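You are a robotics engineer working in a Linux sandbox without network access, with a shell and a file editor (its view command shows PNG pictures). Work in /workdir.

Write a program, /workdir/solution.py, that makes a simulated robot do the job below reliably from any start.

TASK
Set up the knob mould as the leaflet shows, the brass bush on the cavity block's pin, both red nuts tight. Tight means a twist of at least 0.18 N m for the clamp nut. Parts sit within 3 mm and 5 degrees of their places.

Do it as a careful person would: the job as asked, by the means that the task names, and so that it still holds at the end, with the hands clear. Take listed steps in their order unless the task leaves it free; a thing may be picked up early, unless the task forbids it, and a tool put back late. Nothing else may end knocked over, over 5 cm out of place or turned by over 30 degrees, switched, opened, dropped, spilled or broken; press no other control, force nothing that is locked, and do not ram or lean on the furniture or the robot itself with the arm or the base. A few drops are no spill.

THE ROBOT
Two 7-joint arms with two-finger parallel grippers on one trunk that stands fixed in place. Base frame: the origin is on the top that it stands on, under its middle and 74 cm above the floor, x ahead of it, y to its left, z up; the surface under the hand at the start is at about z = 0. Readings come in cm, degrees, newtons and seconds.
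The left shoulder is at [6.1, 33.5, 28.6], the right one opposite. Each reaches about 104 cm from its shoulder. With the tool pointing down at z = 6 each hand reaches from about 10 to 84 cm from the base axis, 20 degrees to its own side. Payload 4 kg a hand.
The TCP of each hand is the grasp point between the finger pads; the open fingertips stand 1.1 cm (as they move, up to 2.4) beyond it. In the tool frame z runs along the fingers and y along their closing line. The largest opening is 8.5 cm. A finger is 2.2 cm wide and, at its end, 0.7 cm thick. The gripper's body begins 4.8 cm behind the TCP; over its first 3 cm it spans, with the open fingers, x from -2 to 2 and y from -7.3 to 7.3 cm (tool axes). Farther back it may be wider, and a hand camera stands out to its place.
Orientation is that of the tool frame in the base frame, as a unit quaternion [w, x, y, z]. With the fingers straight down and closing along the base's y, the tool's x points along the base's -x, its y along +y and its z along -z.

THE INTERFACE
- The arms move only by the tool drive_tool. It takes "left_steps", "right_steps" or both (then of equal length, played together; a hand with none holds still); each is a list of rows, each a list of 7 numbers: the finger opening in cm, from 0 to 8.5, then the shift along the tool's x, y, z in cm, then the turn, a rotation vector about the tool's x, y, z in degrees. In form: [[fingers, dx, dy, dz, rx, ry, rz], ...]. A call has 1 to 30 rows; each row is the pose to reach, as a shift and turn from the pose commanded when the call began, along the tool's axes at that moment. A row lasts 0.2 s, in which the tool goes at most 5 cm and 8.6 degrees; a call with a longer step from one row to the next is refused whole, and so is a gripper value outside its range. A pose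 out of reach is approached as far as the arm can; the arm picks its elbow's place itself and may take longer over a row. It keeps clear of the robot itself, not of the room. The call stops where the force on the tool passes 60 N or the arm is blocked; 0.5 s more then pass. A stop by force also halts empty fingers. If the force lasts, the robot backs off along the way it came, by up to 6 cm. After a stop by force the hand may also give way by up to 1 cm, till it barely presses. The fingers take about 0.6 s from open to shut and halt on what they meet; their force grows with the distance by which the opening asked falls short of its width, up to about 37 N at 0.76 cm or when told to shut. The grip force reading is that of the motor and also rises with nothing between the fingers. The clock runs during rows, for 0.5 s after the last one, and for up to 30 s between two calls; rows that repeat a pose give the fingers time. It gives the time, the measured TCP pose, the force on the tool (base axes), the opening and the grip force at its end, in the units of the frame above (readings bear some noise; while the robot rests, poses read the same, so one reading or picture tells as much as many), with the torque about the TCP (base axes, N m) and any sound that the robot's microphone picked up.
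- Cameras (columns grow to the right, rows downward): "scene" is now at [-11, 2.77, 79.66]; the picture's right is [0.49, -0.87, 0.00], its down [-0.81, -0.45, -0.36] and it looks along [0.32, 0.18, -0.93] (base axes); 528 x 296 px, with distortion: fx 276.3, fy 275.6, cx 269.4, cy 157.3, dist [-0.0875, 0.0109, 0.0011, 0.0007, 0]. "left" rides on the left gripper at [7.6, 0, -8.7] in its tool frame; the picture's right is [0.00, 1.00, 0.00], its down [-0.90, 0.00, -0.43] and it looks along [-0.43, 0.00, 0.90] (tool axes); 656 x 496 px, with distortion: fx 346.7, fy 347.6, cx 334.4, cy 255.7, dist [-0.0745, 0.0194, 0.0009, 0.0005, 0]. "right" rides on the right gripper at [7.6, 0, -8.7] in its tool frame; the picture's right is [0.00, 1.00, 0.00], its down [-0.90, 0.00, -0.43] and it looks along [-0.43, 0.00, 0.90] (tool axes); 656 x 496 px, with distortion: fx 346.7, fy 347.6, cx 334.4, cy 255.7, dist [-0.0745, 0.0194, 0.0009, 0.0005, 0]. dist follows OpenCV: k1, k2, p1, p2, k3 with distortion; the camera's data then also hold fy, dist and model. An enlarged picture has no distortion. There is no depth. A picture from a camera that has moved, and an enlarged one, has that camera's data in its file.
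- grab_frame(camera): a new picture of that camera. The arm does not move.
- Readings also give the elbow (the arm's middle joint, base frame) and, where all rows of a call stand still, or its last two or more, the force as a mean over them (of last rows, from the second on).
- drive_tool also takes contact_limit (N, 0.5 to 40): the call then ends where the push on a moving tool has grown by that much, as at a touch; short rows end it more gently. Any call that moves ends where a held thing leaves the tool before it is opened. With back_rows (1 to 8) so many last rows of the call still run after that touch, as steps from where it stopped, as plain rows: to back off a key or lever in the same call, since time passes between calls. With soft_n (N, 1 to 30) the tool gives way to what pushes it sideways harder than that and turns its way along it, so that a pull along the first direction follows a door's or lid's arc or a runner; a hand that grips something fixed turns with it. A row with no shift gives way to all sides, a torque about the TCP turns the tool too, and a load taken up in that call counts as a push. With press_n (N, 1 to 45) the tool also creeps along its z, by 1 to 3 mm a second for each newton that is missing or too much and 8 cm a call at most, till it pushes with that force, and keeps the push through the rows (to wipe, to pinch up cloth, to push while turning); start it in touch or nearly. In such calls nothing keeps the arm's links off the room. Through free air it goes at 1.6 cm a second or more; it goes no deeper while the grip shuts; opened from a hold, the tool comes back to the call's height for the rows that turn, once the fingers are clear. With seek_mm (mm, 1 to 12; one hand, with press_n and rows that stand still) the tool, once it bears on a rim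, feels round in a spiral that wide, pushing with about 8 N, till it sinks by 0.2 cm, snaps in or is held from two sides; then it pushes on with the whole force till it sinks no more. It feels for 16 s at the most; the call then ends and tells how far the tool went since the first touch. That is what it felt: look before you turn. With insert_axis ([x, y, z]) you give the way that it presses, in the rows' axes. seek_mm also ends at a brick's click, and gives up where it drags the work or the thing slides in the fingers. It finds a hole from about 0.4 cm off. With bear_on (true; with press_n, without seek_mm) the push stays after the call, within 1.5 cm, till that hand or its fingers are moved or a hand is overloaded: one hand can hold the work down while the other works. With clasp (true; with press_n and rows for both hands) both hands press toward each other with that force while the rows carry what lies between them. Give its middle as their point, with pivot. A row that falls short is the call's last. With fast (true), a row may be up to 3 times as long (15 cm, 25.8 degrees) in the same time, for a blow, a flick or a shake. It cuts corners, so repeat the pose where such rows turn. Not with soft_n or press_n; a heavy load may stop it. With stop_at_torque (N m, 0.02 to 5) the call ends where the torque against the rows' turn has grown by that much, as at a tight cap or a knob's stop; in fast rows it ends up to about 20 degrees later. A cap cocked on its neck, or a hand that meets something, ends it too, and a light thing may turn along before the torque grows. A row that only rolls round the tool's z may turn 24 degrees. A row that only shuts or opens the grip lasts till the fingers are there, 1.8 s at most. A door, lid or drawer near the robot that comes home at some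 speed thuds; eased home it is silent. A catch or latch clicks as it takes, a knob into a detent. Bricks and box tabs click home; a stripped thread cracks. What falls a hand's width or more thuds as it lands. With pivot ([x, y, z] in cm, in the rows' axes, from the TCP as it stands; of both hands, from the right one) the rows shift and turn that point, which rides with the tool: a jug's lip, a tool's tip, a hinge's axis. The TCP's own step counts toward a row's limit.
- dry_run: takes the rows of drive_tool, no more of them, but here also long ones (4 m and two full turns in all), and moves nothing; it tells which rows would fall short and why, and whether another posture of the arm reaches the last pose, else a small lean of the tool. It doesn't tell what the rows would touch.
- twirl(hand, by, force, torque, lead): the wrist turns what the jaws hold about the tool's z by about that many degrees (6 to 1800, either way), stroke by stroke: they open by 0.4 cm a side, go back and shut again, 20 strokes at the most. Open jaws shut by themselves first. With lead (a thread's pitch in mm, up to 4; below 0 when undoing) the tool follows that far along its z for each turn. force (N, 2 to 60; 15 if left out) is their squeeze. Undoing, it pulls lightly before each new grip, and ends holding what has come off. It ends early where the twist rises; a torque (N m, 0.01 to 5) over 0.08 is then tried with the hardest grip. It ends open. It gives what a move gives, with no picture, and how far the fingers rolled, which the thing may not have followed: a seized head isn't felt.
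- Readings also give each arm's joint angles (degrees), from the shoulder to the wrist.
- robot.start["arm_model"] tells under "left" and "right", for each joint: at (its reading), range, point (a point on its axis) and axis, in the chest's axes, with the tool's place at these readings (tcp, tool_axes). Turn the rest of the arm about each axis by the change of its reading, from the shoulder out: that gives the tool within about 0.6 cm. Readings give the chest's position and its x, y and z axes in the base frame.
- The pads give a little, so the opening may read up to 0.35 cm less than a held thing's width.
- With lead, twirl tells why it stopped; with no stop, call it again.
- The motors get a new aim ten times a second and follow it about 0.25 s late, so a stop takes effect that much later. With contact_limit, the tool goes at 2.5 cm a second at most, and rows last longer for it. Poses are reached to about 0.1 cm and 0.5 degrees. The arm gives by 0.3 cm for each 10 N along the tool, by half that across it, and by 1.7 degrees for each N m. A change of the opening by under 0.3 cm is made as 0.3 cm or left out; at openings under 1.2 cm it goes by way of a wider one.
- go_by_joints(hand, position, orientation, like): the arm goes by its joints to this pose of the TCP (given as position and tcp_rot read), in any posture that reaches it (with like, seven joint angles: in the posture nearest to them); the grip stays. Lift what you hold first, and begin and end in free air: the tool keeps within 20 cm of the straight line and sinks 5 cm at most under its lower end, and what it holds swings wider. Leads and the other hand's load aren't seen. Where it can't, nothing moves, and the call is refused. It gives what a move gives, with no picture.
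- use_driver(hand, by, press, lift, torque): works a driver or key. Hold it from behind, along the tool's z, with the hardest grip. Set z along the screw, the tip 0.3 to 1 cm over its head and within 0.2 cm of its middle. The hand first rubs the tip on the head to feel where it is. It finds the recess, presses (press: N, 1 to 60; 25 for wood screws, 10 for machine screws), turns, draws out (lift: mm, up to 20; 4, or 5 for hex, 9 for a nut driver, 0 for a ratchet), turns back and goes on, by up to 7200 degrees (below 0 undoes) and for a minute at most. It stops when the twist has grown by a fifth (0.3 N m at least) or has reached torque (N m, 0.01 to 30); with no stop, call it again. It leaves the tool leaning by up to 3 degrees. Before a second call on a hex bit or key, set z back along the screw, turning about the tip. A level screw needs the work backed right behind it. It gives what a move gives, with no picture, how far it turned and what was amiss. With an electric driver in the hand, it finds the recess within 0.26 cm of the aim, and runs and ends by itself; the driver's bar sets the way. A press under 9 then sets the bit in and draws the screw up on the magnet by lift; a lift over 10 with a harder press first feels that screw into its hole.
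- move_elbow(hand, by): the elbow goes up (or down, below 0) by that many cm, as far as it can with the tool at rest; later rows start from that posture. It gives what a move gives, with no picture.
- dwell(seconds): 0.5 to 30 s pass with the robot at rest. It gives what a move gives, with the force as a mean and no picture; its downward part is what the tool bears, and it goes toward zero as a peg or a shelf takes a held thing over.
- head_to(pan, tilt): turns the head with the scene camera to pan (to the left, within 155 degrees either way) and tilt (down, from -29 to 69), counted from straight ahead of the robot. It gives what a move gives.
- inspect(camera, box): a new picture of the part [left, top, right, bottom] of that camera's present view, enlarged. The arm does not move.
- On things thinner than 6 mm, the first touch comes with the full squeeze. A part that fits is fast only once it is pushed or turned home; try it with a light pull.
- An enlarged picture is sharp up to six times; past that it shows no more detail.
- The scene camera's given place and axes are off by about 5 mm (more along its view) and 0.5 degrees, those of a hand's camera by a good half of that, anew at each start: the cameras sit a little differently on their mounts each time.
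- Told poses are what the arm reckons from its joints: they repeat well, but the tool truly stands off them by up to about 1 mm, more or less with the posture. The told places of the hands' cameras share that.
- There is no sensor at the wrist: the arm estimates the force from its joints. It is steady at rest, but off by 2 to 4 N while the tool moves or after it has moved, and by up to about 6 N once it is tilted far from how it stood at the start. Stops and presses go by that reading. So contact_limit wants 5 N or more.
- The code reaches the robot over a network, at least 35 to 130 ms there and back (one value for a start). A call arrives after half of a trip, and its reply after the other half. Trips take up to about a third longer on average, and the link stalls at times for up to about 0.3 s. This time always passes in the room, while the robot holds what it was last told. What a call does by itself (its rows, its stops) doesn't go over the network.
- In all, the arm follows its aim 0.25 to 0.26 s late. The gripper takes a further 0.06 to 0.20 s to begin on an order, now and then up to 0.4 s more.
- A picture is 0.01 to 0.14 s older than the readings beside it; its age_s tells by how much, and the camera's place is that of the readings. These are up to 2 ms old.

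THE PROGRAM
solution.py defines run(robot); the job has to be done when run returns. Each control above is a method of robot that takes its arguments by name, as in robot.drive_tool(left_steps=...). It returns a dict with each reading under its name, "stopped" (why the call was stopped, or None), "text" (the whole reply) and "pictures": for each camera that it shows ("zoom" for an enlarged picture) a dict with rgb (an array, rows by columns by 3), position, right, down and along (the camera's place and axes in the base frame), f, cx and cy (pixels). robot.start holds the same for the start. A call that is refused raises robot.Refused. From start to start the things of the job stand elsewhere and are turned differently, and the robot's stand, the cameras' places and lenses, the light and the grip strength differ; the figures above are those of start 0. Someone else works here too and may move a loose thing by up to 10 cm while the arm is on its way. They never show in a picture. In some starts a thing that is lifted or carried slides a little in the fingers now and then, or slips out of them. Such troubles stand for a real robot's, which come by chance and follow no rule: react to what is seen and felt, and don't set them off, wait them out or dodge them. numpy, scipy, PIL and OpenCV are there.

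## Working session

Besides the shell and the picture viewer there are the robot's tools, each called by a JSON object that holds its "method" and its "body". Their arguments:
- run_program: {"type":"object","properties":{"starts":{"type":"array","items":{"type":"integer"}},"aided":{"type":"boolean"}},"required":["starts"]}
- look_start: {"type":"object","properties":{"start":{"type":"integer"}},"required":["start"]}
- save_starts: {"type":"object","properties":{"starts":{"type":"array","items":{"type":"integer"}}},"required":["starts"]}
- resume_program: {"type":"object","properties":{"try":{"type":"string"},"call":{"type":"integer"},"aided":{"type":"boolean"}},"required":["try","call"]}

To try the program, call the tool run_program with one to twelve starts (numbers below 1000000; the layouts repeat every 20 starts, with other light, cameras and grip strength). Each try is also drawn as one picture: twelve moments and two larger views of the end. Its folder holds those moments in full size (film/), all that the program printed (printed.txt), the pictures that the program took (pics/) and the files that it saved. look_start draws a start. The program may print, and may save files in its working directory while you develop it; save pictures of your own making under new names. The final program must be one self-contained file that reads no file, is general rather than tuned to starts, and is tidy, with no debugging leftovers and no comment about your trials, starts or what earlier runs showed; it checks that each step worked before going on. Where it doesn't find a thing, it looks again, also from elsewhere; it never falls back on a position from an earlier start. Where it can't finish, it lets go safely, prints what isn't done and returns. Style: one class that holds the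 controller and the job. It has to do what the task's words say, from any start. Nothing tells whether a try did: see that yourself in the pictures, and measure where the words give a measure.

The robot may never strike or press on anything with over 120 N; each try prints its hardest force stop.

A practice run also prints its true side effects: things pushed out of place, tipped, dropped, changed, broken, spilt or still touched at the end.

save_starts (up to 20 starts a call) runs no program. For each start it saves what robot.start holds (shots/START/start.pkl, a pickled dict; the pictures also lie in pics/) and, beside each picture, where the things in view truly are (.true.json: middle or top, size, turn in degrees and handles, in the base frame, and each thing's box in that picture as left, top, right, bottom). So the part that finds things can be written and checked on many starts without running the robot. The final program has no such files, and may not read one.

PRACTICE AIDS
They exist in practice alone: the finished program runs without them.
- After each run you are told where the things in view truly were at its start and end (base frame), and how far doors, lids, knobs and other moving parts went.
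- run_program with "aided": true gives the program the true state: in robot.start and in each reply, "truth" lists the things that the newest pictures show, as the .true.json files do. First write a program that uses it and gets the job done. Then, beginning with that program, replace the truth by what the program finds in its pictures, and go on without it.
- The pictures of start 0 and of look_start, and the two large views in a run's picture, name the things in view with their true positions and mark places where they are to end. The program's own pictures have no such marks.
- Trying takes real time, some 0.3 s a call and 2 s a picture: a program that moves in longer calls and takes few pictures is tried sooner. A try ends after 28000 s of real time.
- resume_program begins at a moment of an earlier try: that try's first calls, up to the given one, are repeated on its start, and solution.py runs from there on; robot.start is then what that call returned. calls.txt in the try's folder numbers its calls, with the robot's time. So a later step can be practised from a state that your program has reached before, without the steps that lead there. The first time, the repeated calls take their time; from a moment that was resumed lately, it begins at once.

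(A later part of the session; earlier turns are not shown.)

View /workdir/m0.png

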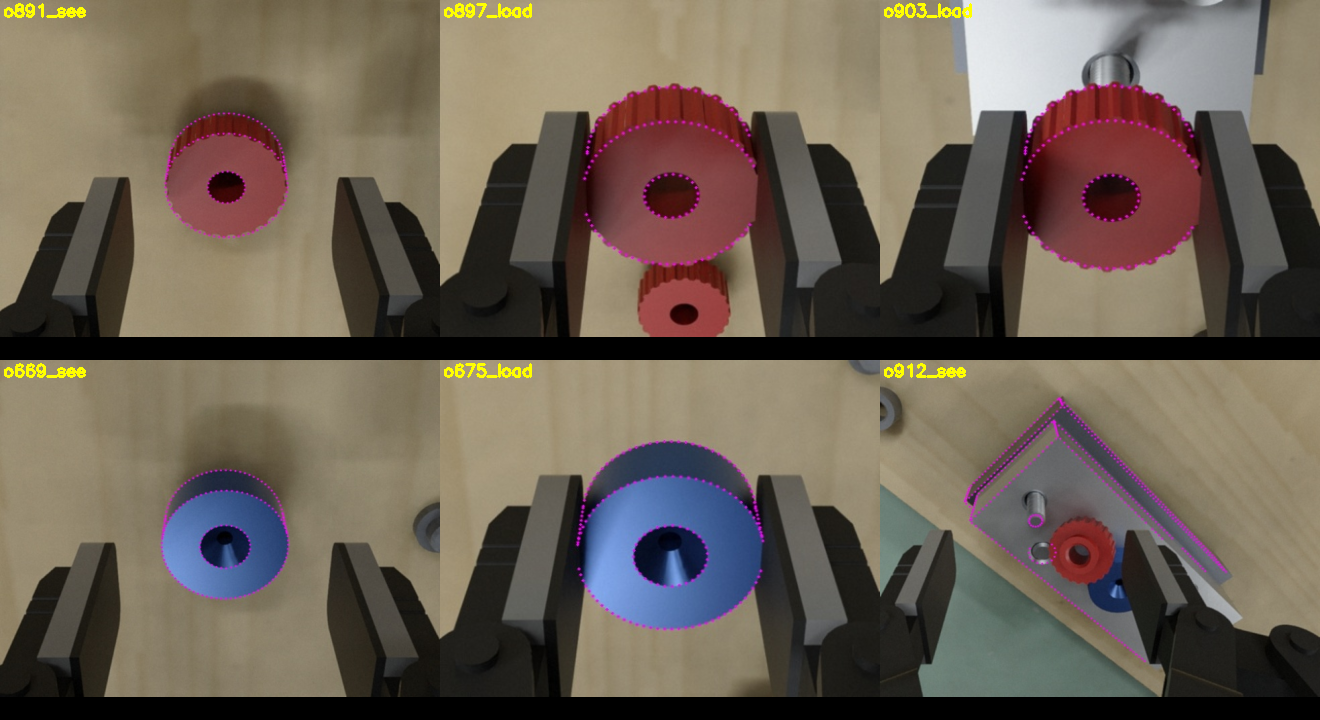

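```bash
cd /workdir; wc -l dev/*.py; cat dev/geo.py dev/shapes.py
```

```text
  113 dev/arm.py
   12 dev/build.py
   36 dev/cal0.py
   10 dev/data.py
   18 dev/dbg.py
   45 dev/debug.py
   51 dev/dims.py
  196 dev/find.py
   79 dev/geo.py
  691 dev/job.py
   49 dev/lib0.py
   99 dev/lib1.py
   13 dev/mont.py
   10 dev/ov.py
   72 dev/shapes.py
   30 dev/t1.py
    9 dev/t2.py
   22 dev/t3.py
  250 dev/vision.py
 1805 total
"""Sets up the knob mould as its leaflet shows. Lengths are in cm, angles in degrees."""
import collections
import functools
import heapq
import itertools
import math
from types import SimpleNamespace

import cv2
import numpy as np
from scipy.optimize import least_squares
from scipy.spatial.transform import Rotation

UP = np.array([0.0, 0.0, 1.0])


# ---------------------------------------------------------------- geometry

def rot(vector):
    return Rotation.from_rotvec(np.array(vector, float), degrees=True).as_matrix()


def rotvec(matrix):
    return Rotation.from_matrix(matrix).as_rotvec(degrees=True)


def frame(place=(0, 0, 0), axes=None):
    pose = np.eye(4)
    pose[:3, 3] = place
    if axes is not None:
        pose[:3, :3] = axes
    return pose


def twist(values):
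    """The pose made of a shift and a rotation vector."""
    return frame(values[:3], rot(values[3:6]))


def inverse(pose):
    return frame(-pose[:3, :3].T @ pose[:3, 3], pose[:3, :3].T)


def apply(pose, points):
    return np.asarray(points, float) @ pose[:3, :3].T + pose[:3, 3]


def shifted(pose, by):
    return frame(pose[:3, 3] + by, pose[:3, :3])


def apart(a, b):
    return float(np.linalg.norm(a[:3, 3] - b[:3, 3]))


def wrap(angle):
    return (angle + 180) % 360 - 180


def heading(vector):
    return math.degrees(math.atan2(vector[1], vector[0]))


def swing(a, b):
    """The rotation vector that takes direction a to direction b by the shortest way."""
    axis = np.cross(a, b)
    size = np.linalg.norm(axis)
    angle = math.degrees(math.atan2(size, np.dot(a, b)))
    return axis / size * angle if size > 1e-9 else np.array([angle, 0.0, 0.0])


def between(a, b):
    return float(np.linalg.norm(swing(a, b)))


def tilt(pose):
    return between(pose[:3, 2], UP)


from geo import *
# ---------------------------------------------------------------- the kit

BOARD_TOP = 1.2
PLATE = 2.2
STUDS = ((5.6, 0.0), (-5.6, 0.0))
PIN_HOLES = ((3.4, 1.7), (-3.4, -1.7))


def rod(radius, low, high, x=0.0, y=0.0):
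    return SimpleNamespace(round=True, middle=np.array([x, y, (low + high) / 2]),
                           half=np.array([radius, radius, (high - low) / 2]))


def box(half_x, half_y, low, high, x=0.0, y=0.0):
    return SimpleNamespace(round=False, middle=np.array([x, y, (low + high) / 2]),
                           half=np.array([half_x, half_y, (high - low) / 2]))


def shape(solids, rings=(), step=0.12):
    """A part, its z along its axis from its foot: solids, and rings (radius, z, x, y) seen on them."""
    return SimpleNamespace(solids=solids, rings=[(*ring, 0.0, 0.0)[:4] for ring in rings], step=step)


STUD_RODS = [rod(0.385, PLATE, 6.6, *xy) for xy in STUDS]
STUD_ENDS = [(0.27, 6.8, *xy) for xy in STUDS]
UPPER_HOLES = [(1.125, 0.0, 0.0)] + [(0.64, *xy) for xy in PIN_HOLES] + [(0.567, *xy) for xy in STUDS]
SHAPES = {
    'board': shape([box(14.0, 33.0, 0, BOARD_TOP)], step=0.5),
    'bolster': shape([box(7.2, 3.6, 0.2, PLATE)] + STUD_RODS,
                     [(2.14, PLATE)] + [(0.633, PLATE, *xy) for xy in PIN_HOLES] + STUD_ENDS, 0.25),
    'upper half': shape([box(7.0, 2.8, 0, 2.8)], [(radius, 2.8, x, y) for radius, x, y in UPPER_HOLES], 0.25),
    'closed mould': shape([box(7.2, 3.6, 0.2, PLATE), box(7.0, 2.8, PLATE, 5.0)] + STUD_RODS,
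                          [(radius, 5.0, x, y) for radius, x, y in UPPER_HOLES] + STUD_ENDS, 0.25),
    'guide pin': shape([rod(0.5, 0.125, 3.875)], [(0.38, 0.0), (0.38, 4.0)]),
    'cavity block': shape([rod(2.0, 0.1, 2.2), rod(0.5, 2.2, 2.94)], [(1.396, 2.2), (0.4, 3.05)]),
    'brass bush': shape([rod(0.8, 0, 1.5)], [(0.605, 0.0), (0.605, 1.5)]),
    'sprue bush': shape([rod(1.5, 0.79, 1.9), rod(0.98, 0, 0.79)], [(0.597, 1.9)]),
    'clamp nut': shape([rod(1.408, 0.38, 1.4), rod(0.8, 0, 0.38)], [(0.43, 1.4), (0.43, 0.0)]),
}
BLOCKS = ('bolster', 'upper half', 'closed mould')
REVERSIBLE = ('guide pin', 'brass bush')
HUES = {'clamp nut': (5, 44), 'cavity block': (44, 73), 'brass bush': (73, 102), 'sprue bush': (-105, -55)}
FIXTURES = [rod(1.0, BOARD_TOP, 2.4, -10.0, 18.5), rod(1.0, BOARD_TOP, 2.4, -10.0, 13.5),
            rod(0.7, BOARD_TOP, 2.4, -6.9, -20.8)]
LABEL = box(1.0, 5.8, BOARD_TOP, BOARD_TOP, 12.6, -26.5)
TRUNK = [rod(5.0, 0, 12), box(6.0, 2.8, 12, 16), rod(5.5, 0, 36, 6.0, 33.2), rod(5.5, 0, 36, 6.0, -33.2)]


@functools.lru_cache(None)
def size(kind):
    """The part's greatest radius about its axis, and its height."""
    solids = SHAPES[kind].solids
    return (solids[0].half[0] if solids[0].round else float(np.hypot(*solids[0].half[:2])),
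            max(solid.middle[2] + solid.half[2] for solid in solids))


def middle_of(kind, pose):
    return apply(pose, size(kind)[1] / 2 * UP)


def distances(points, pose, solids):
    """How far each point lies outside the solids at this pose."""
    local = apply(inverse(pose), points)
    result = np.full(local.shape[:-1], np.inf)
    for solid in solids:
        out = np.abs(local - solid.middle)
        if solid.round:
            out[..., 0], out[..., 1] = np.hypot(out[..., 0], out[..., 1]), 0
        out -= solid.half
        result = np.minimum(result, np.linalg.norm(np.maximum(out, 0), axis=-1) + np.minimum(out.max(-1), 0))
    return result
```

```bash
cd /workdir; cat dev/vision.py
```

```text
from shapes import *
# ---------------------------------------------------------------- fitting shapes to pictures

def outline(kind, eye):
    """Points on the part's edges and on its contour as seen from eye, with their tangents."""
    part = SHAPES[kind]
    points, tangents = [], []

    def line(a, b):
        count = max(1, round(np.linalg.norm(b - a) / part.step))
        points.append(a + np.outer((np.arange(count) + 0.5) / count, b - a))
        tangents.append(np.tile((b - a) / np.linalg.norm(b - a), (count, 1)))

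    def ring(radius, z, x, y):
        angle = np.linspace(0, 2 * np.pi, max(16, round(2 * np.pi * radius / part.step)), endpoint=False)
        cos, sin = np.cos(angle), np.sin(angle)
        points.append(np.c_[x + radius * cos, y + radius * sin, np.full_like(cos, z)])
        tangents.append(np.c_[-sin, cos, 0 * cos])

    for solid in part.solids:
        middle, half = solid.middle, solid.half
        if solid.round:
            out = (eye - middle)[:2]
            spread = math.acos(min(1.0, half[0] / max(np.linalg.norm(out), 1e-6)))
            for side in (-1, 1):
                ring(half[0], middle[2] + side * half[2], *middle[:2])
                angle = math.atan2(out[1], out[0]) + side * spread
                edge = middle + half[0] * np.array([math.cos(angle), math.sin(angle), 0])
                if np.linalg.norm(out) > half[0] + 0.1 * abs(eye[2] - middle[2]):
                    line(edge - half[2] * UP, edge + half[2] * UP)
        else:
            for axis, a, b in itertools.product(range(3), (-1, 1), (-1, 1)):
                line(middle + half * np.roll([-1, a, b], axis), middle + half * np.roll([1, a, b], axis))
    for values in part.rings:
        ring(*values)
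    return np.vstack(points), np.vstack(tangents)


def hidden(points, eye, solids, margin):
    """Which of the points lie behind the solids, these grown by margin."""
    result = np.zeros(len(points), bool)
    way = points - eye
    way = np.where(np.abs(way) < 1e-9, 1e-9, way)
    for solid in solids:
        start, half = eye - solid.middle, solid.half + margin
        a, b = (-half - start) / way, (half - start) / way
        enter, leave = np.minimum(a, b).max(1), np.maximum(a, b).min(1)
        if solid.round:
            square = (way[:, :2] ** 2).sum(1)
            closest = -(way[:, :2] @ start[:2]) / square
            root = closest ** 2 - (start[:2] @ start[:2] - half[0] ** 2) / square
            span = np.where(root > 0, np.sqrt(np.abs(root)), -1.0)
            enter, leave = np.maximum(enter, closest - span), np.minimum(leave, closest + span)
        result |= (enter < leave) & (enter < 1) & (leave > 0)
    return result


def make_view(rgb, focal, centre, pose, valid=None):
    """An undistorted picture with its camera and a field that tells how its edges run."""
    colour = cv2.cvtColor(rgb.astype(np.float32) / 255, cv2.COLOR_RGB2Lab)
    smooth = cv2.GaussianBlur(colour * np.float32([1, 1.3, 1.3]), (0, 0), 0.9)
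    gx, gy = cv2.Sobel(smooth, cv2.CV_32F, 1, 0, scale=1 / 8), cv2.Sobel(smooth, cv2.CV_32F, 0, 1, scale=1 / 8)
    energy = (gx * gx + gy * gy).sum(2)
    valid = np.ones(energy.shape, bool) if valid is None else valid
    edges = np.dstack([(gx * gx - gy * gy).sum(2), (2 * gx * gy).sum(2)]) * valid[..., None]
    floor = 4 * float(np.median(energy[valid])) + 0.05
    return SimpleNamespace(rgb=rgb, colour=colour, focal=focal, centre=np.array(centre, float), pose=pose, valid=valid,
                           edges=edges, floor=floor, field=edges / (energy + floor)[..., None], screens=[])


def reduced(view, factor):
    """The view at a lower resolution."""
    if factor > 0.9:
        return view
    rgb = cv2.resize(view.rgb, None, fx=factor, fy=factor, interpolation=cv2.INTER_AREA)
    valid = cv2.resize(view.valid.astype(np.float32), None, fx=factor, fy=factor, interpolation=cv2.INTER_AREA) > 0.99
    small = make_view(rgb, view.focal * factor, (view.centre + 0.5) * factor - 0.5, view.pose, valid)
    small.screens = view.screens
    return small


def pixels(view, local):
    return view.centre + view.focal * local[..., :2] / np.maximum(local[..., 2:], 0.1)


def project(view, points):
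    return pixels(view, apply(inverse(view.pose), points))


def on_level(view, pixel, height):
    """Where the rays through these pixels meet the level plane at that height."""
    flat = (np.asarray(pixel, float) - view.centre) / view.focal
    ray = np.concatenate([flat, np.ones_like(flat[..., :1])], -1) @ view.pose[:3, :3].T
    return view.pose[:3, 3] + ray * (height - view.pose[2, 3]) / ray[..., 2:]


def scale_at(view, place):
    """Pixels to the centimetre at that place."""
    return view.focal / max(apply(inverse(view.pose), place)[2], 1.0)


def sample(image, at):
    at = np.asarray(at, np.float32)
    grid = at.reshape(-1, at.shape[-2] if at.ndim > 2 else 1, 2)
    return cv2.remap(image, grid, None, cv2.INTER_LINEAR).reshape(*at.shape[:-1], -1)


def seen_edges(kind, view, local, clip=True):
    """The edge points that the view should show of a part at this pose in the camera's frame.

    Gives the points, their pixels, their normals in the picture and their share of all facing edges."""
    eye = inverse(local)[:3, 3]
    points, tangents = outline(kind, eye)
    keep = ~hidden(points, eye, SHAPES[kind].solids, -0.012)
    facing = max(keep.sum(), 1)
    at = pixels(view, apply(local, points))
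    if clip:
        keep &= ((at > 2) & (at < np.array(view.valid.shape[::-1]) - 3)).all(1)
        keep[keep] = view.valid[at[keep, 1].astype(int), at[keep, 0].astype(int)]
        for pose, solids in view.screens:
            into = inverse(pose) @ view.pose
            keep &= ~hidden(apply(into @ local, points), into[:3, 3], solids, 0.02)
    along = pixels(view, apply(local, points + 0.01 * tangents)) - at
    normals = along[:, ::-1] * [-1, 1] / (np.linalg.norm(along, axis=1, keepdims=True) + 1e-12)
    return points[keep], at[keep], normals[keep], keep.sum() / facing


def doubled(normals):
    return np.c_[normals[:, 0] ** 2 - normals[:, 1] ** 2, 2 * normals[:, 0] * normals[:, 1]]


def agreement(kind, view, pose):
    """How well the picture bears out each edge point of the part at this pose: near 0 by chance, 1 at best."""
    _, at, normals, share = seen_edges(kind, view, inverse(view.pose) @ pose)
    return (sample(view.field, at) * doubled(normals)).sum(1) if share > 0.2 else np.zeros(1)


def support(kind, view, pose):
    return float(agreement(kind, view, pose).mean())


def evidence(kind, view, pose):
    """Like the support, but it also grows with the length of edge that the pose explains."""
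    return float((agreement(kind, view, pose) - 0.25).sum())


def nearest_edges(view, at, normals, reach):
    """Searches along each normal for an edge; gives the edges' pixels and how clear each is."""
    steps = np.arange(-math.ceil(reach) - 1, math.ceil(reach) + 2)
    profile = sample(view.edges, at[:, None] + steps[:, None] * normals[:, None])
    power = np.maximum((profile * doubled(normals)[:, None]).sum(2), 0)
    height = np.sqrt(power)
    peak = (height[:, 1:-1] > height[:, :-2]) & (height[:, 1:-1] >= height[:, 2:])
    clear = peak * (power / (power + 2 * view.floor))[:, 1:-1]
    best = (clear * np.exp(-(steps[1:-1] / reach) ** 2)).argmax(1)
    rows = np.arange(len(at))
    before, top, after = (height[rows, best + k] for k in range(3))
    offset = steps[best + 1] + np.clip(0.5 * (before - after) / np.minimum(before - 2 * top + after, -1e-9), -1, 1)
    return at + offset[:, None] * normals, clear[rows, best]


def adjust(kind, view, local_of, spread, reaches):
    """Fits parameters, zero at first and held to their spread, so that the part's edges meet the picture's.

    local_of(parameters) gives the part's pose in the camera's frame; reaches are the search widths."""
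    spread = np.array(spread, float)
    values = np.zeros(len(spread))
    for reach in reaches:
        local = local_of(values)
        points, at, normals, _ = seen_edges(kind, view, local)
        if len(points) < 8:
            break
        width = max(reach * view.focal / max(local[2, 3], 1.0), 2.0)
        targets, clear = nearest_edges(view, at, normals, width)
        trials = [pixels(view, apply(local_of(values + 1e-3 * unit), points)) for unit in np.diag(spread)]
        miss, *moved = (((spots - targets) * normals).sum(1) / max(width / 4, 0.6) for spots in [at] + trials)
        slopes = (np.array(moved) - miss).T / 1e-3
        step = np.zeros(len(spread))
        for _ in range(6):
            weight = 0.3 * clear / (1 + (miss + slopes @ step) ** 2)
            step = -np.linalg.solve(slopes.T @ (slopes * weight[:, None]) + np.eye(len(spread)),
                                    slopes.T @ (miss * weight) + values / spread)
        values = values + step * spread
    return values


def displaced(kind, pose, values):
    """The part's pose after a shift and a turn about its middle."""
    middle = frame(middle_of(kind, pose))
    return middle @ twist(values) @ inverse(middle) @ pose


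def refine(kind, view, pose, spread, reaches=(0.3, 0.2, 0.12, 0.07, 0.04)):
    """The part's pose fitted to the view; spread says how free its shift and its turn are."""
    camera = inverse(view.pose)
    return displaced(kind, pose, adjust(kind, view, lambda values: camera @ displaced(kind, pose, values), spread, reaches))


def slide(kind, view, pose, radius, count=1):
    """Slides the part's outline over the picture; gives the best matches on its level as (score, pose)."""
    _, at, normals, _ = seen_edges(kind, view, inverse(view.pose) @ pose, clip=False)
    middle = at.mean(0)
    if np.abs(at - middle).max() > 2 * max(view.valid.shape):
        return []
    corner = np.floor(at.min(0)).astype(int)
    cells = np.round(at - corner).astype(int)
    stencil = np.zeros((*(cells.max(0) + 1)[::-1], 2), np.float32)
    np.add.at(stencil, (cells[:, 1], cells[:, 0]), doubled(normals) / len(at))
    room = math.ceil(radius * scale_at(view, pose[:3, 3]))
    patch = cv2.warpAffine(view.field, np.float32([[1, 0, room - corner[0]], [0, 1, room - corner[1]]]),
                           (stencil.shape[1] + 2 * room, stencil.shape[0] + 2 * room), flags=cv2.INTER_NEAREST)
    scores = cv2.matchTemplate(patch, stencil, cv2.TM_CCORR)
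    level = apply(pose, SHAPES[kind].solids[0].middle)[2]
    found = []
    for _ in range(count):
        _, score, _, spot = cv2.minMaxLoc(scores)
        shift = on_level(view, middle + np.array(spot) - room, level) - on_level(view, middle, level)
        found.append((score, shifted(pose, shift)))
        cv2.circle(scores, spot, math.ceil(0.8 * scale_at(view, pose[:3, 3])), -1.0, -1)
    return found


def camera_pose(picture):
    axes = np.array([picture['right'], picture['down'], picture['along']], float).T
    return frame(picture['position'], Rotation.from_matrix(axes).as_matrix())


def plan_view(pictures, area, density):
    """One view straight down, from pictures that a camera took without moving.

    It covers area (x from, x to, y from, y to) with density pixels to the centimetre."""
    eye = np.array(pictures[0]['position'], float)
    pose = frame(eye, np.array([[0.0, -1, 0], [-1, 0, 0], [0, 0, -1]]))
    focal = density * eye[2]
    centre = density * np.array([area[3] - eye[1], area[1] - eye[0]])
    extent = int(density * (area[3] - area[2])), int(density * (area[1] - area[0]))
    rays = pose[:3, :3] @ np.linalg.inv([[focal, 0, centre[0]], [0, focal, centre[1]], [0, 0, 1]])
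    total, weights = np.zeros((*extent[::-1], 3), np.float32), np.zeros(extent[::-1], np.float32)
    for picture in pictures:
        lens = np.array([[picture['f'], 0, picture['cx']], [0, picture['f'], picture['cy']], [0, 0, 1]])
        warp = lens @ camera_pose(picture)[:3, :3].T @ rays
        ramps = [np.minimum(np.arange(n), np.arange(n)[::-1]) for n in picture['rgb'].shape[:2]]
        flags = cv2.INTER_LINEAR | cv2.WARP_INVERSE_MAP
        weight = cv2.warpPerspective(np.outer(*ramps).astype(np.float32), warp, extent, flags=flags)
        total += cv2.warpPerspective(picture['rgb'].astype(np.float32), warp, extent, flags=flags) * weight[..., None]
        weights += weight
    rgb = np.clip(total / np.maximum(weights, 1e-6)[..., None], 0, 255).astype(np.uint8)
    return make_view(rgb, focal, centre, pose, cv2.erode((weights > 0).astype(np.uint8), np.ones((9, 9))) > 0)
```

```bash
cd /workdir; cat dev/find.py dev/arm.py
```

```text
from vision import *
# ---------------------------------------------------------------- finding things

LEAST_SUPPORT = {'bolster': 0.5, 'closed mould': 0.5, 'upper half': 0.6, 'cavity block': 0.55, 'sprue bush': 0.55,
                 'clamp nut': 0.42, 'brass bush': 0.5, 'guide pin': 0.42}


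def ground(points, floors):
    """The height of the surface under each point: the table's, or the top of one of these (kind, pose)."""
    points = np.asarray(points, float)
    result = np.zeros(points.shape[:-1])
    for kind, pose in floors:
        slab = SHAPES[kind].solids[0]
        inside = (np.abs(apply(inverse(pose), points)[..., :2]) < slab.half[:2]).all(-1)
        result = np.maximum(result, inside * apply(pose, slab.middle + slab.half * UP)[2])
    return result


@functools.lru_cache(None)
def body_points(kind):
    """Points on all edges of the part and on its sides."""
    return np.vstack([outline(kind, np.array(eye))[0] for eye in ((99.0, 0, 0), (0, 99.0, 0))])


def resting(kind, axes, place, level):
    """The part's pose with these axes, its middle over place and its lowest point on that level."""
    foot = np.asarray(place, float) - axes @ (size(kind)[1] / 2 * UP)
    return frame([foot[0], foot[1], level - (body_points(kind) @ axes[2]).min()], axes)


def ways_to_rest(kind, near, floors):
    """Poses in which the part may lie at about the pose near, each with the spread to fit it with."""
    place = middle_of(kind, near)
    ring = np.array([rot(angle * UP)[:, 0] for angle in range(0, 360, 15)])
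    heights = ground(place + (size(kind)[0] + 0.7) * ring, floors)
    upright = rot(heading(near[:3, 0]) * UP)
    flat = [upright]
    if kind not in BLOCKS:
        flat += [rot(angle * UP) @ rot([0, 90, 0]) for angle in range(0, 180 if kind in REVERSIBLE else 360, 15)]
        flat += [] if kind in REVERSIBLE else [rot([180, 0, 0])]
    levels = np.unique(heights.round(1))
    ways = [(resting(kind, axes, place, level), [1, 1, 0.05, 1, 1, 8]) for axes in flat for level in levels]
    if len(levels) > 1:
        hinge = np.cross((heights - heights.mean()) @ ring, UP)
        hinge /= np.linalg.norm(hinge) + 1e-9
        for angle in (5, 10, 15) if kind in BLOCKS else (74, 82) if kind == 'guide pin' else (18, 30, 42):
            ways.append((resting(kind, rot(angle * hinge) @ upright, place, levels[0]), [1, 1, 0.3, 6, 6, 8]))
    return ways


def borne(kind, pose, floors):
    """Whether a part could rest at this pose: it neither floats nor is sunk in the surface under it."""
    middle, points = middle_of(kind, pose), apply(pose, body_points(kind))
    under = ground(middle + 0.6 * (points - middle), floors)
    return kind in BLOCKS or 8 < tilt(pose) < 60 or abs(points[:, 2].min() - under.max()) < 0.5


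def recognise(kind, view, near, radius, floors):
    """The part's likeliest pose within radius of the pose near, and its support."""
    coarse = reduced(view, (8 if kind in BLOCKS else 14) / scale_at(view, near[:3, 3]))
    matches = [(found, spread) for pose, spread in ways_to_rest(kind, near, floors)
               for _, found in slide(kind, coarse, pose, radius) if borne(kind, found, floors)]
    matches.sort(key=lambda match: -evidence(kind, coarse, match[0]))
    tried = matches[:4] + [match for match in matches[4:] if tilt(match[0]) < 50]
    poses = [refine(kind, view, refine(kind, coarse, pose, spread, (0.45, 0.3, 0.2) if kind in BLOCKS else (0.2,)),
                    spread, (0.15, 0.1, 0.06, 0.04)) for pose, spread in tried]
    poses = [pose for pose in poses if borne(kind, pose, floors)]
    if not poses:
        return near, 0.0
    best = max(poses, key=lambda pose: evidence(kind, view, pose) * (1.1 if tilt(pose) < 3 else 1))
    return best, support(kind, view, best)


def vividness(colour):
    return np.hypot(colour[..., 1], colour[..., 2]) / (colour[..., 0] + 16)


def tinted(colour, kind):
    """Which of these Lab colours are the part's."""
    hue = np.degrees(np.arctan2(colour[..., 2], colour[..., 1]))
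    return (hue > HUES[kind][0]) & (hue < HUES[kind][1]) & (vividness(colour) > 0.43)


def patches(kind, view):
    """The patches of the part's colour in a plan view, each as the points of its pixels."""
    mask = tinted(cv2.GaussianBlur(view.colour, (0, 0), 1.0), kind) & view.valid
    mask = cv2.morphologyEx(mask.astype(np.uint8), cv2.MORPH_OPEN, np.ones((3, 3)))
    count, labels, stats, _ = cv2.connectedComponentsWithStats(cv2.dilate(mask, np.ones((7, 7))))
    return [on_level(view, np.argwhere((labels == k) & (mask > 0))[:, ::-1], 2.0) for k in range(1, count)
            if stats[k, cv2.CC_STAT_AREA] > 120]


def blanked(view, mask):
    return SimpleNamespace(**{**vars(view), 'field': view.field * (mask == 0)[..., None]})


def without(view, covers):
    """The view with the edges blanked that belong to these (pose, solids)."""
    mask = np.zeros(view.valid.shape, np.uint8)
    for pose, solids in covers:
        for solid in solids:
            around = np.array([rot(angle * UP)[:, 0] for angle in range(0, 360, 15)]) if solid.round else \
                np.array([[1, 1, 0], [1, -1, 0], [-1, 1, 0], [-1, -1, 0]])
            hull = solid.middle + np.vstack([around + UP, around - UP]) * (solid.half + 0.2)
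            cv2.fillConvexPoly(mask, cv2.convexHull(project(view, apply(pose, hull)).astype(np.int32)), 1)
    return blanked(view, mask)


def hints(kind, view, area):
    """Rough poses where the part may be in a plan view of the area, the likeliest first."""
    centre = np.array([area[0] + area[1], area[2] + area[3], 2 * BOARD_TOP]) / 2
    if kind in HUES:
        spots = [patch for patch in patches(kind, view) if np.ptp(patch, axis=0).max() < 2 * size(kind)[0] + 2.5]
        return [frame(patch.mean(0) - UP) for patch in sorted(spots, key=len, reverse=True)[:8]]
    if kind in BLOCKS:
        view, radius = reduced(view, 4 / scale_at(view, centre)), max(area[1] - area[0], area[3] - area[2]) / 2
        found = [match for angle in range(0, 180, 5) for match in slide(kind, view, frame(centre, rot(angle * UP)), radius, 2)]
    else:
        vivid = cv2.dilate((vividness(view.colour) > 0.5).astype(np.uint8), np.ones((7, 7)))
        view, found = blanked(view, vivid), []
        for x, y in itertools.product(np.arange(area[0] + 4, area[1], 8), np.arange(area[2] + 4, area[3], 8)):
            found += slide(kind, view, frame([x, y, BOARD_TOP / 2]), 4.2, 2)
            for angle in range(0, 180, 10):
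                found += slide(kind, view, resting(kind, rot(angle * UP) @ rot([0, 90, 0]), [x, y, 0], 0.6), 4.2)
    chosen = []
    for _, pose in sorted(found, key=lambda match: -match[0]):
        if len(chosen) < 8 and all(np.linalg.norm(middle_of(kind, pose) - middle_of(kind, other)) > 2 for other in chosen):
            chosen.append(pose)
    return chosen


def find_board(view, area):
    """The board's pose in a plan view of the area; the view's camera is corrected so that it lies on the table."""
    centre = np.array([area[0] + area[1], area[2] + area[3], 0]) / 2
    scale = scale_at(view, centre)
    coarse = reduced(view, 3 / scale)
    matches = [match for angle in range(-20, 21, 2) for match in slide('board', coarse, frame(centre, rot(angle * UP)), 28)]
    board = max(matches, key=lambda match: match[0])[1]
    for picture, reaches in ((reduced(view, 7 / scale), (1.5, 1.0, 0.6, 0.4, 0.3)), (view, (0.3, 0.2, 0.15))):
        values = adjust('board', picture, lambda v: inverse(view.pose @ twist(v[:6])) @ board @ twist(v[6:]),
                        [0.5, 0.5, 0.8, 0.5, 0.5, 0.5, 9, 9, 0.001, 0.001, 0.001, 9], reaches)
        view.pose, board = view.pose @ twist(values[:6]), board @ twist(values[6:])
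    return board


def find_parts(view, area, wanted, floors, covers, allowed):
    """The wanted parts {kind: count} in a plan view, away from what covers hide, at places that are allowed."""
    found, covers = [], list(covers)
    for kind, count in wanted.items():
        free = without(view, covers)
        rough = [pose for pose in hints(kind, free, area) if allowed(kind, pose)][:3 if kind in BLOCKS else 8]
        for pose, score in sorted((recognise(kind, free, pose, 1.2, floors) for pose in rough), key=lambda fit: -fit[1]):
            same = [part for part in found if part.kind == kind]
            if score > LEAST_SUPPORT[kind] and len(same) < count and allowed(kind, pose) and all(
                    np.linalg.norm((middle_of(kind, pose) - middle_of(kind, part.pose))[:2]) > 1.5 for part in same):
                found.append(SimpleNamespace(kind=kind, pose=pose, score=score))
                covers.append((pose, SHAPES[kind].solids))
    return found


def find_in_hand(kind, view, near):
    """The pose of a part that may have slid or swung between the fingers, in the tool's frame, and its support."""
    coarse = reduced(view, 14 / scale_at(view, near[:3, 3]))
    starts = [displaced(kind, near, [x, 0, z, 0, turn, 0])
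              for x in np.arange(-0.6, 0.7, 0.15) for z in (-0.3, 0, 0.3, 0.6, 0.9) for turn in range(-18, 19, 6)]
    starts = [near] + sorted(starts, key=lambda pose: -evidence(kind, coarse, pose))[:4]
    poses = [refine(kind, view, pose, [0.3, 0.08, 0.3, 1, 6, 1], (0.2, 0.12, 0.07, 0.04)) for pose in starts]
    best = max(poses, key=lambda pose: evidence(kind, view, pose) * (1.1 if pose is poses[0] else 1))
    return best, support(kind, view, best)


def find_in_seat(kind, view, seat, depth):
    """The pose of a part that stands on the seat's axis, up to depth over it, and its support."""
    coarse = reduced(view, 20 / scale_at(view, seat[:3, 3]))
    start = max((seat @ frame(height * UP) for height in np.arange(-0.1, depth, 0.1)),
                key=lambda pose: evidence(kind, coarse, pose))
    pose = refine(kind, view, start, [0.015, 0.015, 0.3, 0.7, 0.7, 0.5], (0.12, 0.07, 0.04))
    return pose, support(kind, view, pose)


def solve_mount(sightings, level):
    """How a camera sits off its told place, from (told camera pose, bolster pose) as seen from several sides.

    level is the height at which the bolster lies flat, or None. Also gives its pose and the error that is left."""
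    corners = np.array([[x, y, PLATE] for x in (-5.0, 5.0) for y in (-3.0, 3.0)])
    first = sightings[0][1]

    def errors(values):
        pose = first @ twist(values[6:])
        true = apply(pose, corners)
        misses = [apply(camera @ twist(values[:6]) @ inverse(camera) @ seen, corners) - true for camera, seen in sightings]
        flat = np.zeros(4) if level is None else true[:, 2] - level - PLATE
        return np.r_[np.ravel(misses) / 0.08, values[:6] / 0.3, flat / 0.02]

    values = least_squares(errors, np.zeros(12)).x
    return twist(values[:6]), first @ twist(values[6:]), 0.08 * float(errors(values)[:12 * len(sightings)].std())
from find import *
# ---------------------------------------------------------------- the arms and their grasps

SHOULDERS = {'left': np.array([6.1, 33.5, 28.6]), 'right': np.array([6.1, -33.5, 28.6])}
SIDES = {'left': 1, 'right': -1}
WRIST = 30.95
GRIPS = {  # the width between the fingers, and the height of the fingertips over the part's foot
    'bolster': (7.2, 0.8), 'closed mould': (7.2, 0.8), 'upper half': (5.6, 1.0), 'guide pin': (1.0, 2.4),
    'cavity block': (4.0, 1.35), 'brass bush': (1.6, 0.98), 'sprue bush': (3.0, 0.98), 'clamp nut': (2.75, 0.5)}


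def fingertip(width):
    """How far the fingertips stand beyond the TCP at this opening."""
    return math.sqrt(5.715 ** 2 - (width / 2 - 0.6) ** 2) - 3.285


def finger_solids(width):
    tip, half = fingertip(width), width / 2
    return [solid for side in (-1, 1) for solid in (
        box(1.1, 0.375, tip - 3.75, tip, 0, side * (half + 0.375)),
        box(0.8, 0.4, tip - 3.75, tip - 0.6, 0, side * (half + 1.15)),
        box(2.0, 1.55, tip - 5.7, tip - 3.7, 0, side * (half + 1.55)))]


def skin(solid, spacing):
    """Points all over the solid's surface."""
    if solid.round:
        angle = np.linspace(0, 2 * np.pi, math.ceil(2 * np.pi * solid.half[0] / spacing), endpoint=False)
        levels = np.linspace(-1, 1, math.ceil(2 * solid.half[2] / spacing) + 1)
        points = np.vstack([np.c_[np.cos(angle), np.sin(angle), np.full_like(angle, z)] for z in levels])
    else:
        points = np.array(list(itertools.product(*(np.linspace(-1, 1, math.ceil(2 * half / spacing) + 1)
                                                   for half in solid.half))))
        points = points[np.abs(points).max(1) > 0.999]
    return solid.middle + points * solid.half


@functools.lru_cache(None)
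def hand_points(width):
    """Points on the fingers, the gripper's body, its camera and the wrist, in the tool's frame."""
    return np.vstack([skin(solid, 0.65) for solid in finger_solids(width)]
                     + [skin(box(2.0, 7.3, -7.8, -4.8), 0.9), skin(box(3.65, 2.6, -14, -7.3, 6.65), 1.1),
                        skin(rod(4.7, -14, -7.8), 1.2), skin(rod(5.5, -36, -14), 2.5)])


def pointing_down(azimuth):
    """The axes of a tool that points down, with its camera toward that azimuth."""
    return rot(azimuth * UP) @ np.diag([1.0, -1.0, -1.0])


def posture(hand, pose):
    """The tool's lean and azimuth, the bearing of its wrist from the shoulder, and the wrist's distance."""
    lean = swing(-UP, pose[:3, 2])
    wrist = pose[:3, 3] - WRIST * pose[:3, 2] - SHOULDERS[hand]
    return SimpleNamespace(lean=lean, azimuth=heading(rot(-lean) @ pose[:3, 0]), bearing=heading(wrist),
                           distance=float(np.linalg.norm(wrist)))


def strain(hand, pose):
    """A cost that grows toward the limits of the arm's reach and of its roll; infinite beyond them."""
    arm = posture(hand, pose)
    stretch, roll = abs(arm.distance - 47.7) / 20.2, abs(wrap(arm.azimuth - arm.bearing)) / 160
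    return 2 * stretch ** 4 + roll ** 6 if max(stretch, roll) < 1 else math.inf


def path(hand, stops, roll):
    """Closely spaced poses through these stops; the wrist has that roll at first and never passes its limit."""
    poses = []
    for a, b in zip(stops, stops[1:]):
        start, end = posture(hand, a), posture(hand, b)
        roll += wrap(start.azimuth - start.bearing - roll)
        turn = wrap(end.azimuth - start.azimuth)
        if abs(turn) > 12:
            turn = wrap(end.azimuth - end.bearing) - roll + wrap(end.bearing - start.bearing)
        roll += turn - wrap(end.bearing - start.bearing)
        count = math.ceil(max(apart(a, b) / 4, (abs(turn) + np.linalg.norm(end.lean - start.lean)) / 8, 1e-3))
        for share in np.arange(1, count + 1) / count:
            axes = rot(start.lean + share * (end.lean - start.lean)) @ pointing_down(start.azimuth + share * turn)
            poses.append(frame(a[:3, 3] + share * (b[:3, 3] - a[:3, 3]), axes))
    return poses


def crowding(poses, points, obstacles):
    """A cost that grows as points, riding on each of these poses, come near the obstacles; infinite at a touch."""
    cloud = np.vstack([apply(pose, points) for pose in poses])
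    cost = 0.0
    for pose, solids in obstacles:
        if distances(cloud[::9], pose, solids).min() < 5:
            gap = distances(cloud, pose, solids).min()
            if gap < 0.3:
                return math.inf
            cost += 2 * max(1.6 - gap, 0) ** 2
    return cost


def grasps(kind, pose, floors):
    """Ways to grasp the part at this pose, as (cost, the tool's pose, the part's pose)."""
    width, height = GRIPS[kind]
    if kind in BLOCKS:
        ways = itertools.product([pose], (0, 180), (0, -20, 20), (0, -1.2, 1.2), (0, 0.6))
    else:
        ends = [pose, displaced(kind, pose, [0, 0, 0, *(180 * pose[:3, 0])])] if kind in REVERSIBLE else [pose]
        ends = [frame(end[:3, 3], rot(swing(UP, end[:3, 2])) @ rot((tilt(end) > 5) * heading(end[:3, 2]) * UP)) for end in ends]
        ways = itertools.product(ends, range(0, 360, 15), (0, -20, 20, -35, 35, -45, 45), [0], [0])
    corners = np.array([[x, y, fingertip(width)] for x in (-1.1, 1.1) for y in (-width / 2 - 0.4, width / 2 + 0.4)])
    for part, spin, lean, along, higher in ways:
        low = max(height, 0.12 + 1.1 * math.sin(math.radians(abs(lean)))) + higher
        tool = part @ frame([along, 0, low], pointing_down(spin) @ rot([0, lean, 0])) @ frame(-fingertip(width) * UP)
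        slant, tips = between(tool[:3, 2], -UP), apply(tool, corners)
        lift = max(0.0, (ground(tips, floors) + 0.12 - tips[:, 2]).max())
        if slant < 53 and lift < 0.48:
            cost = abs(lean) / 8 + slant / 30 + 4 * abs(tool[2, 1]) + 3 * lift + abs(along) + 2 * higher
            yield cost, shifted(tool, lift * UP), part
```

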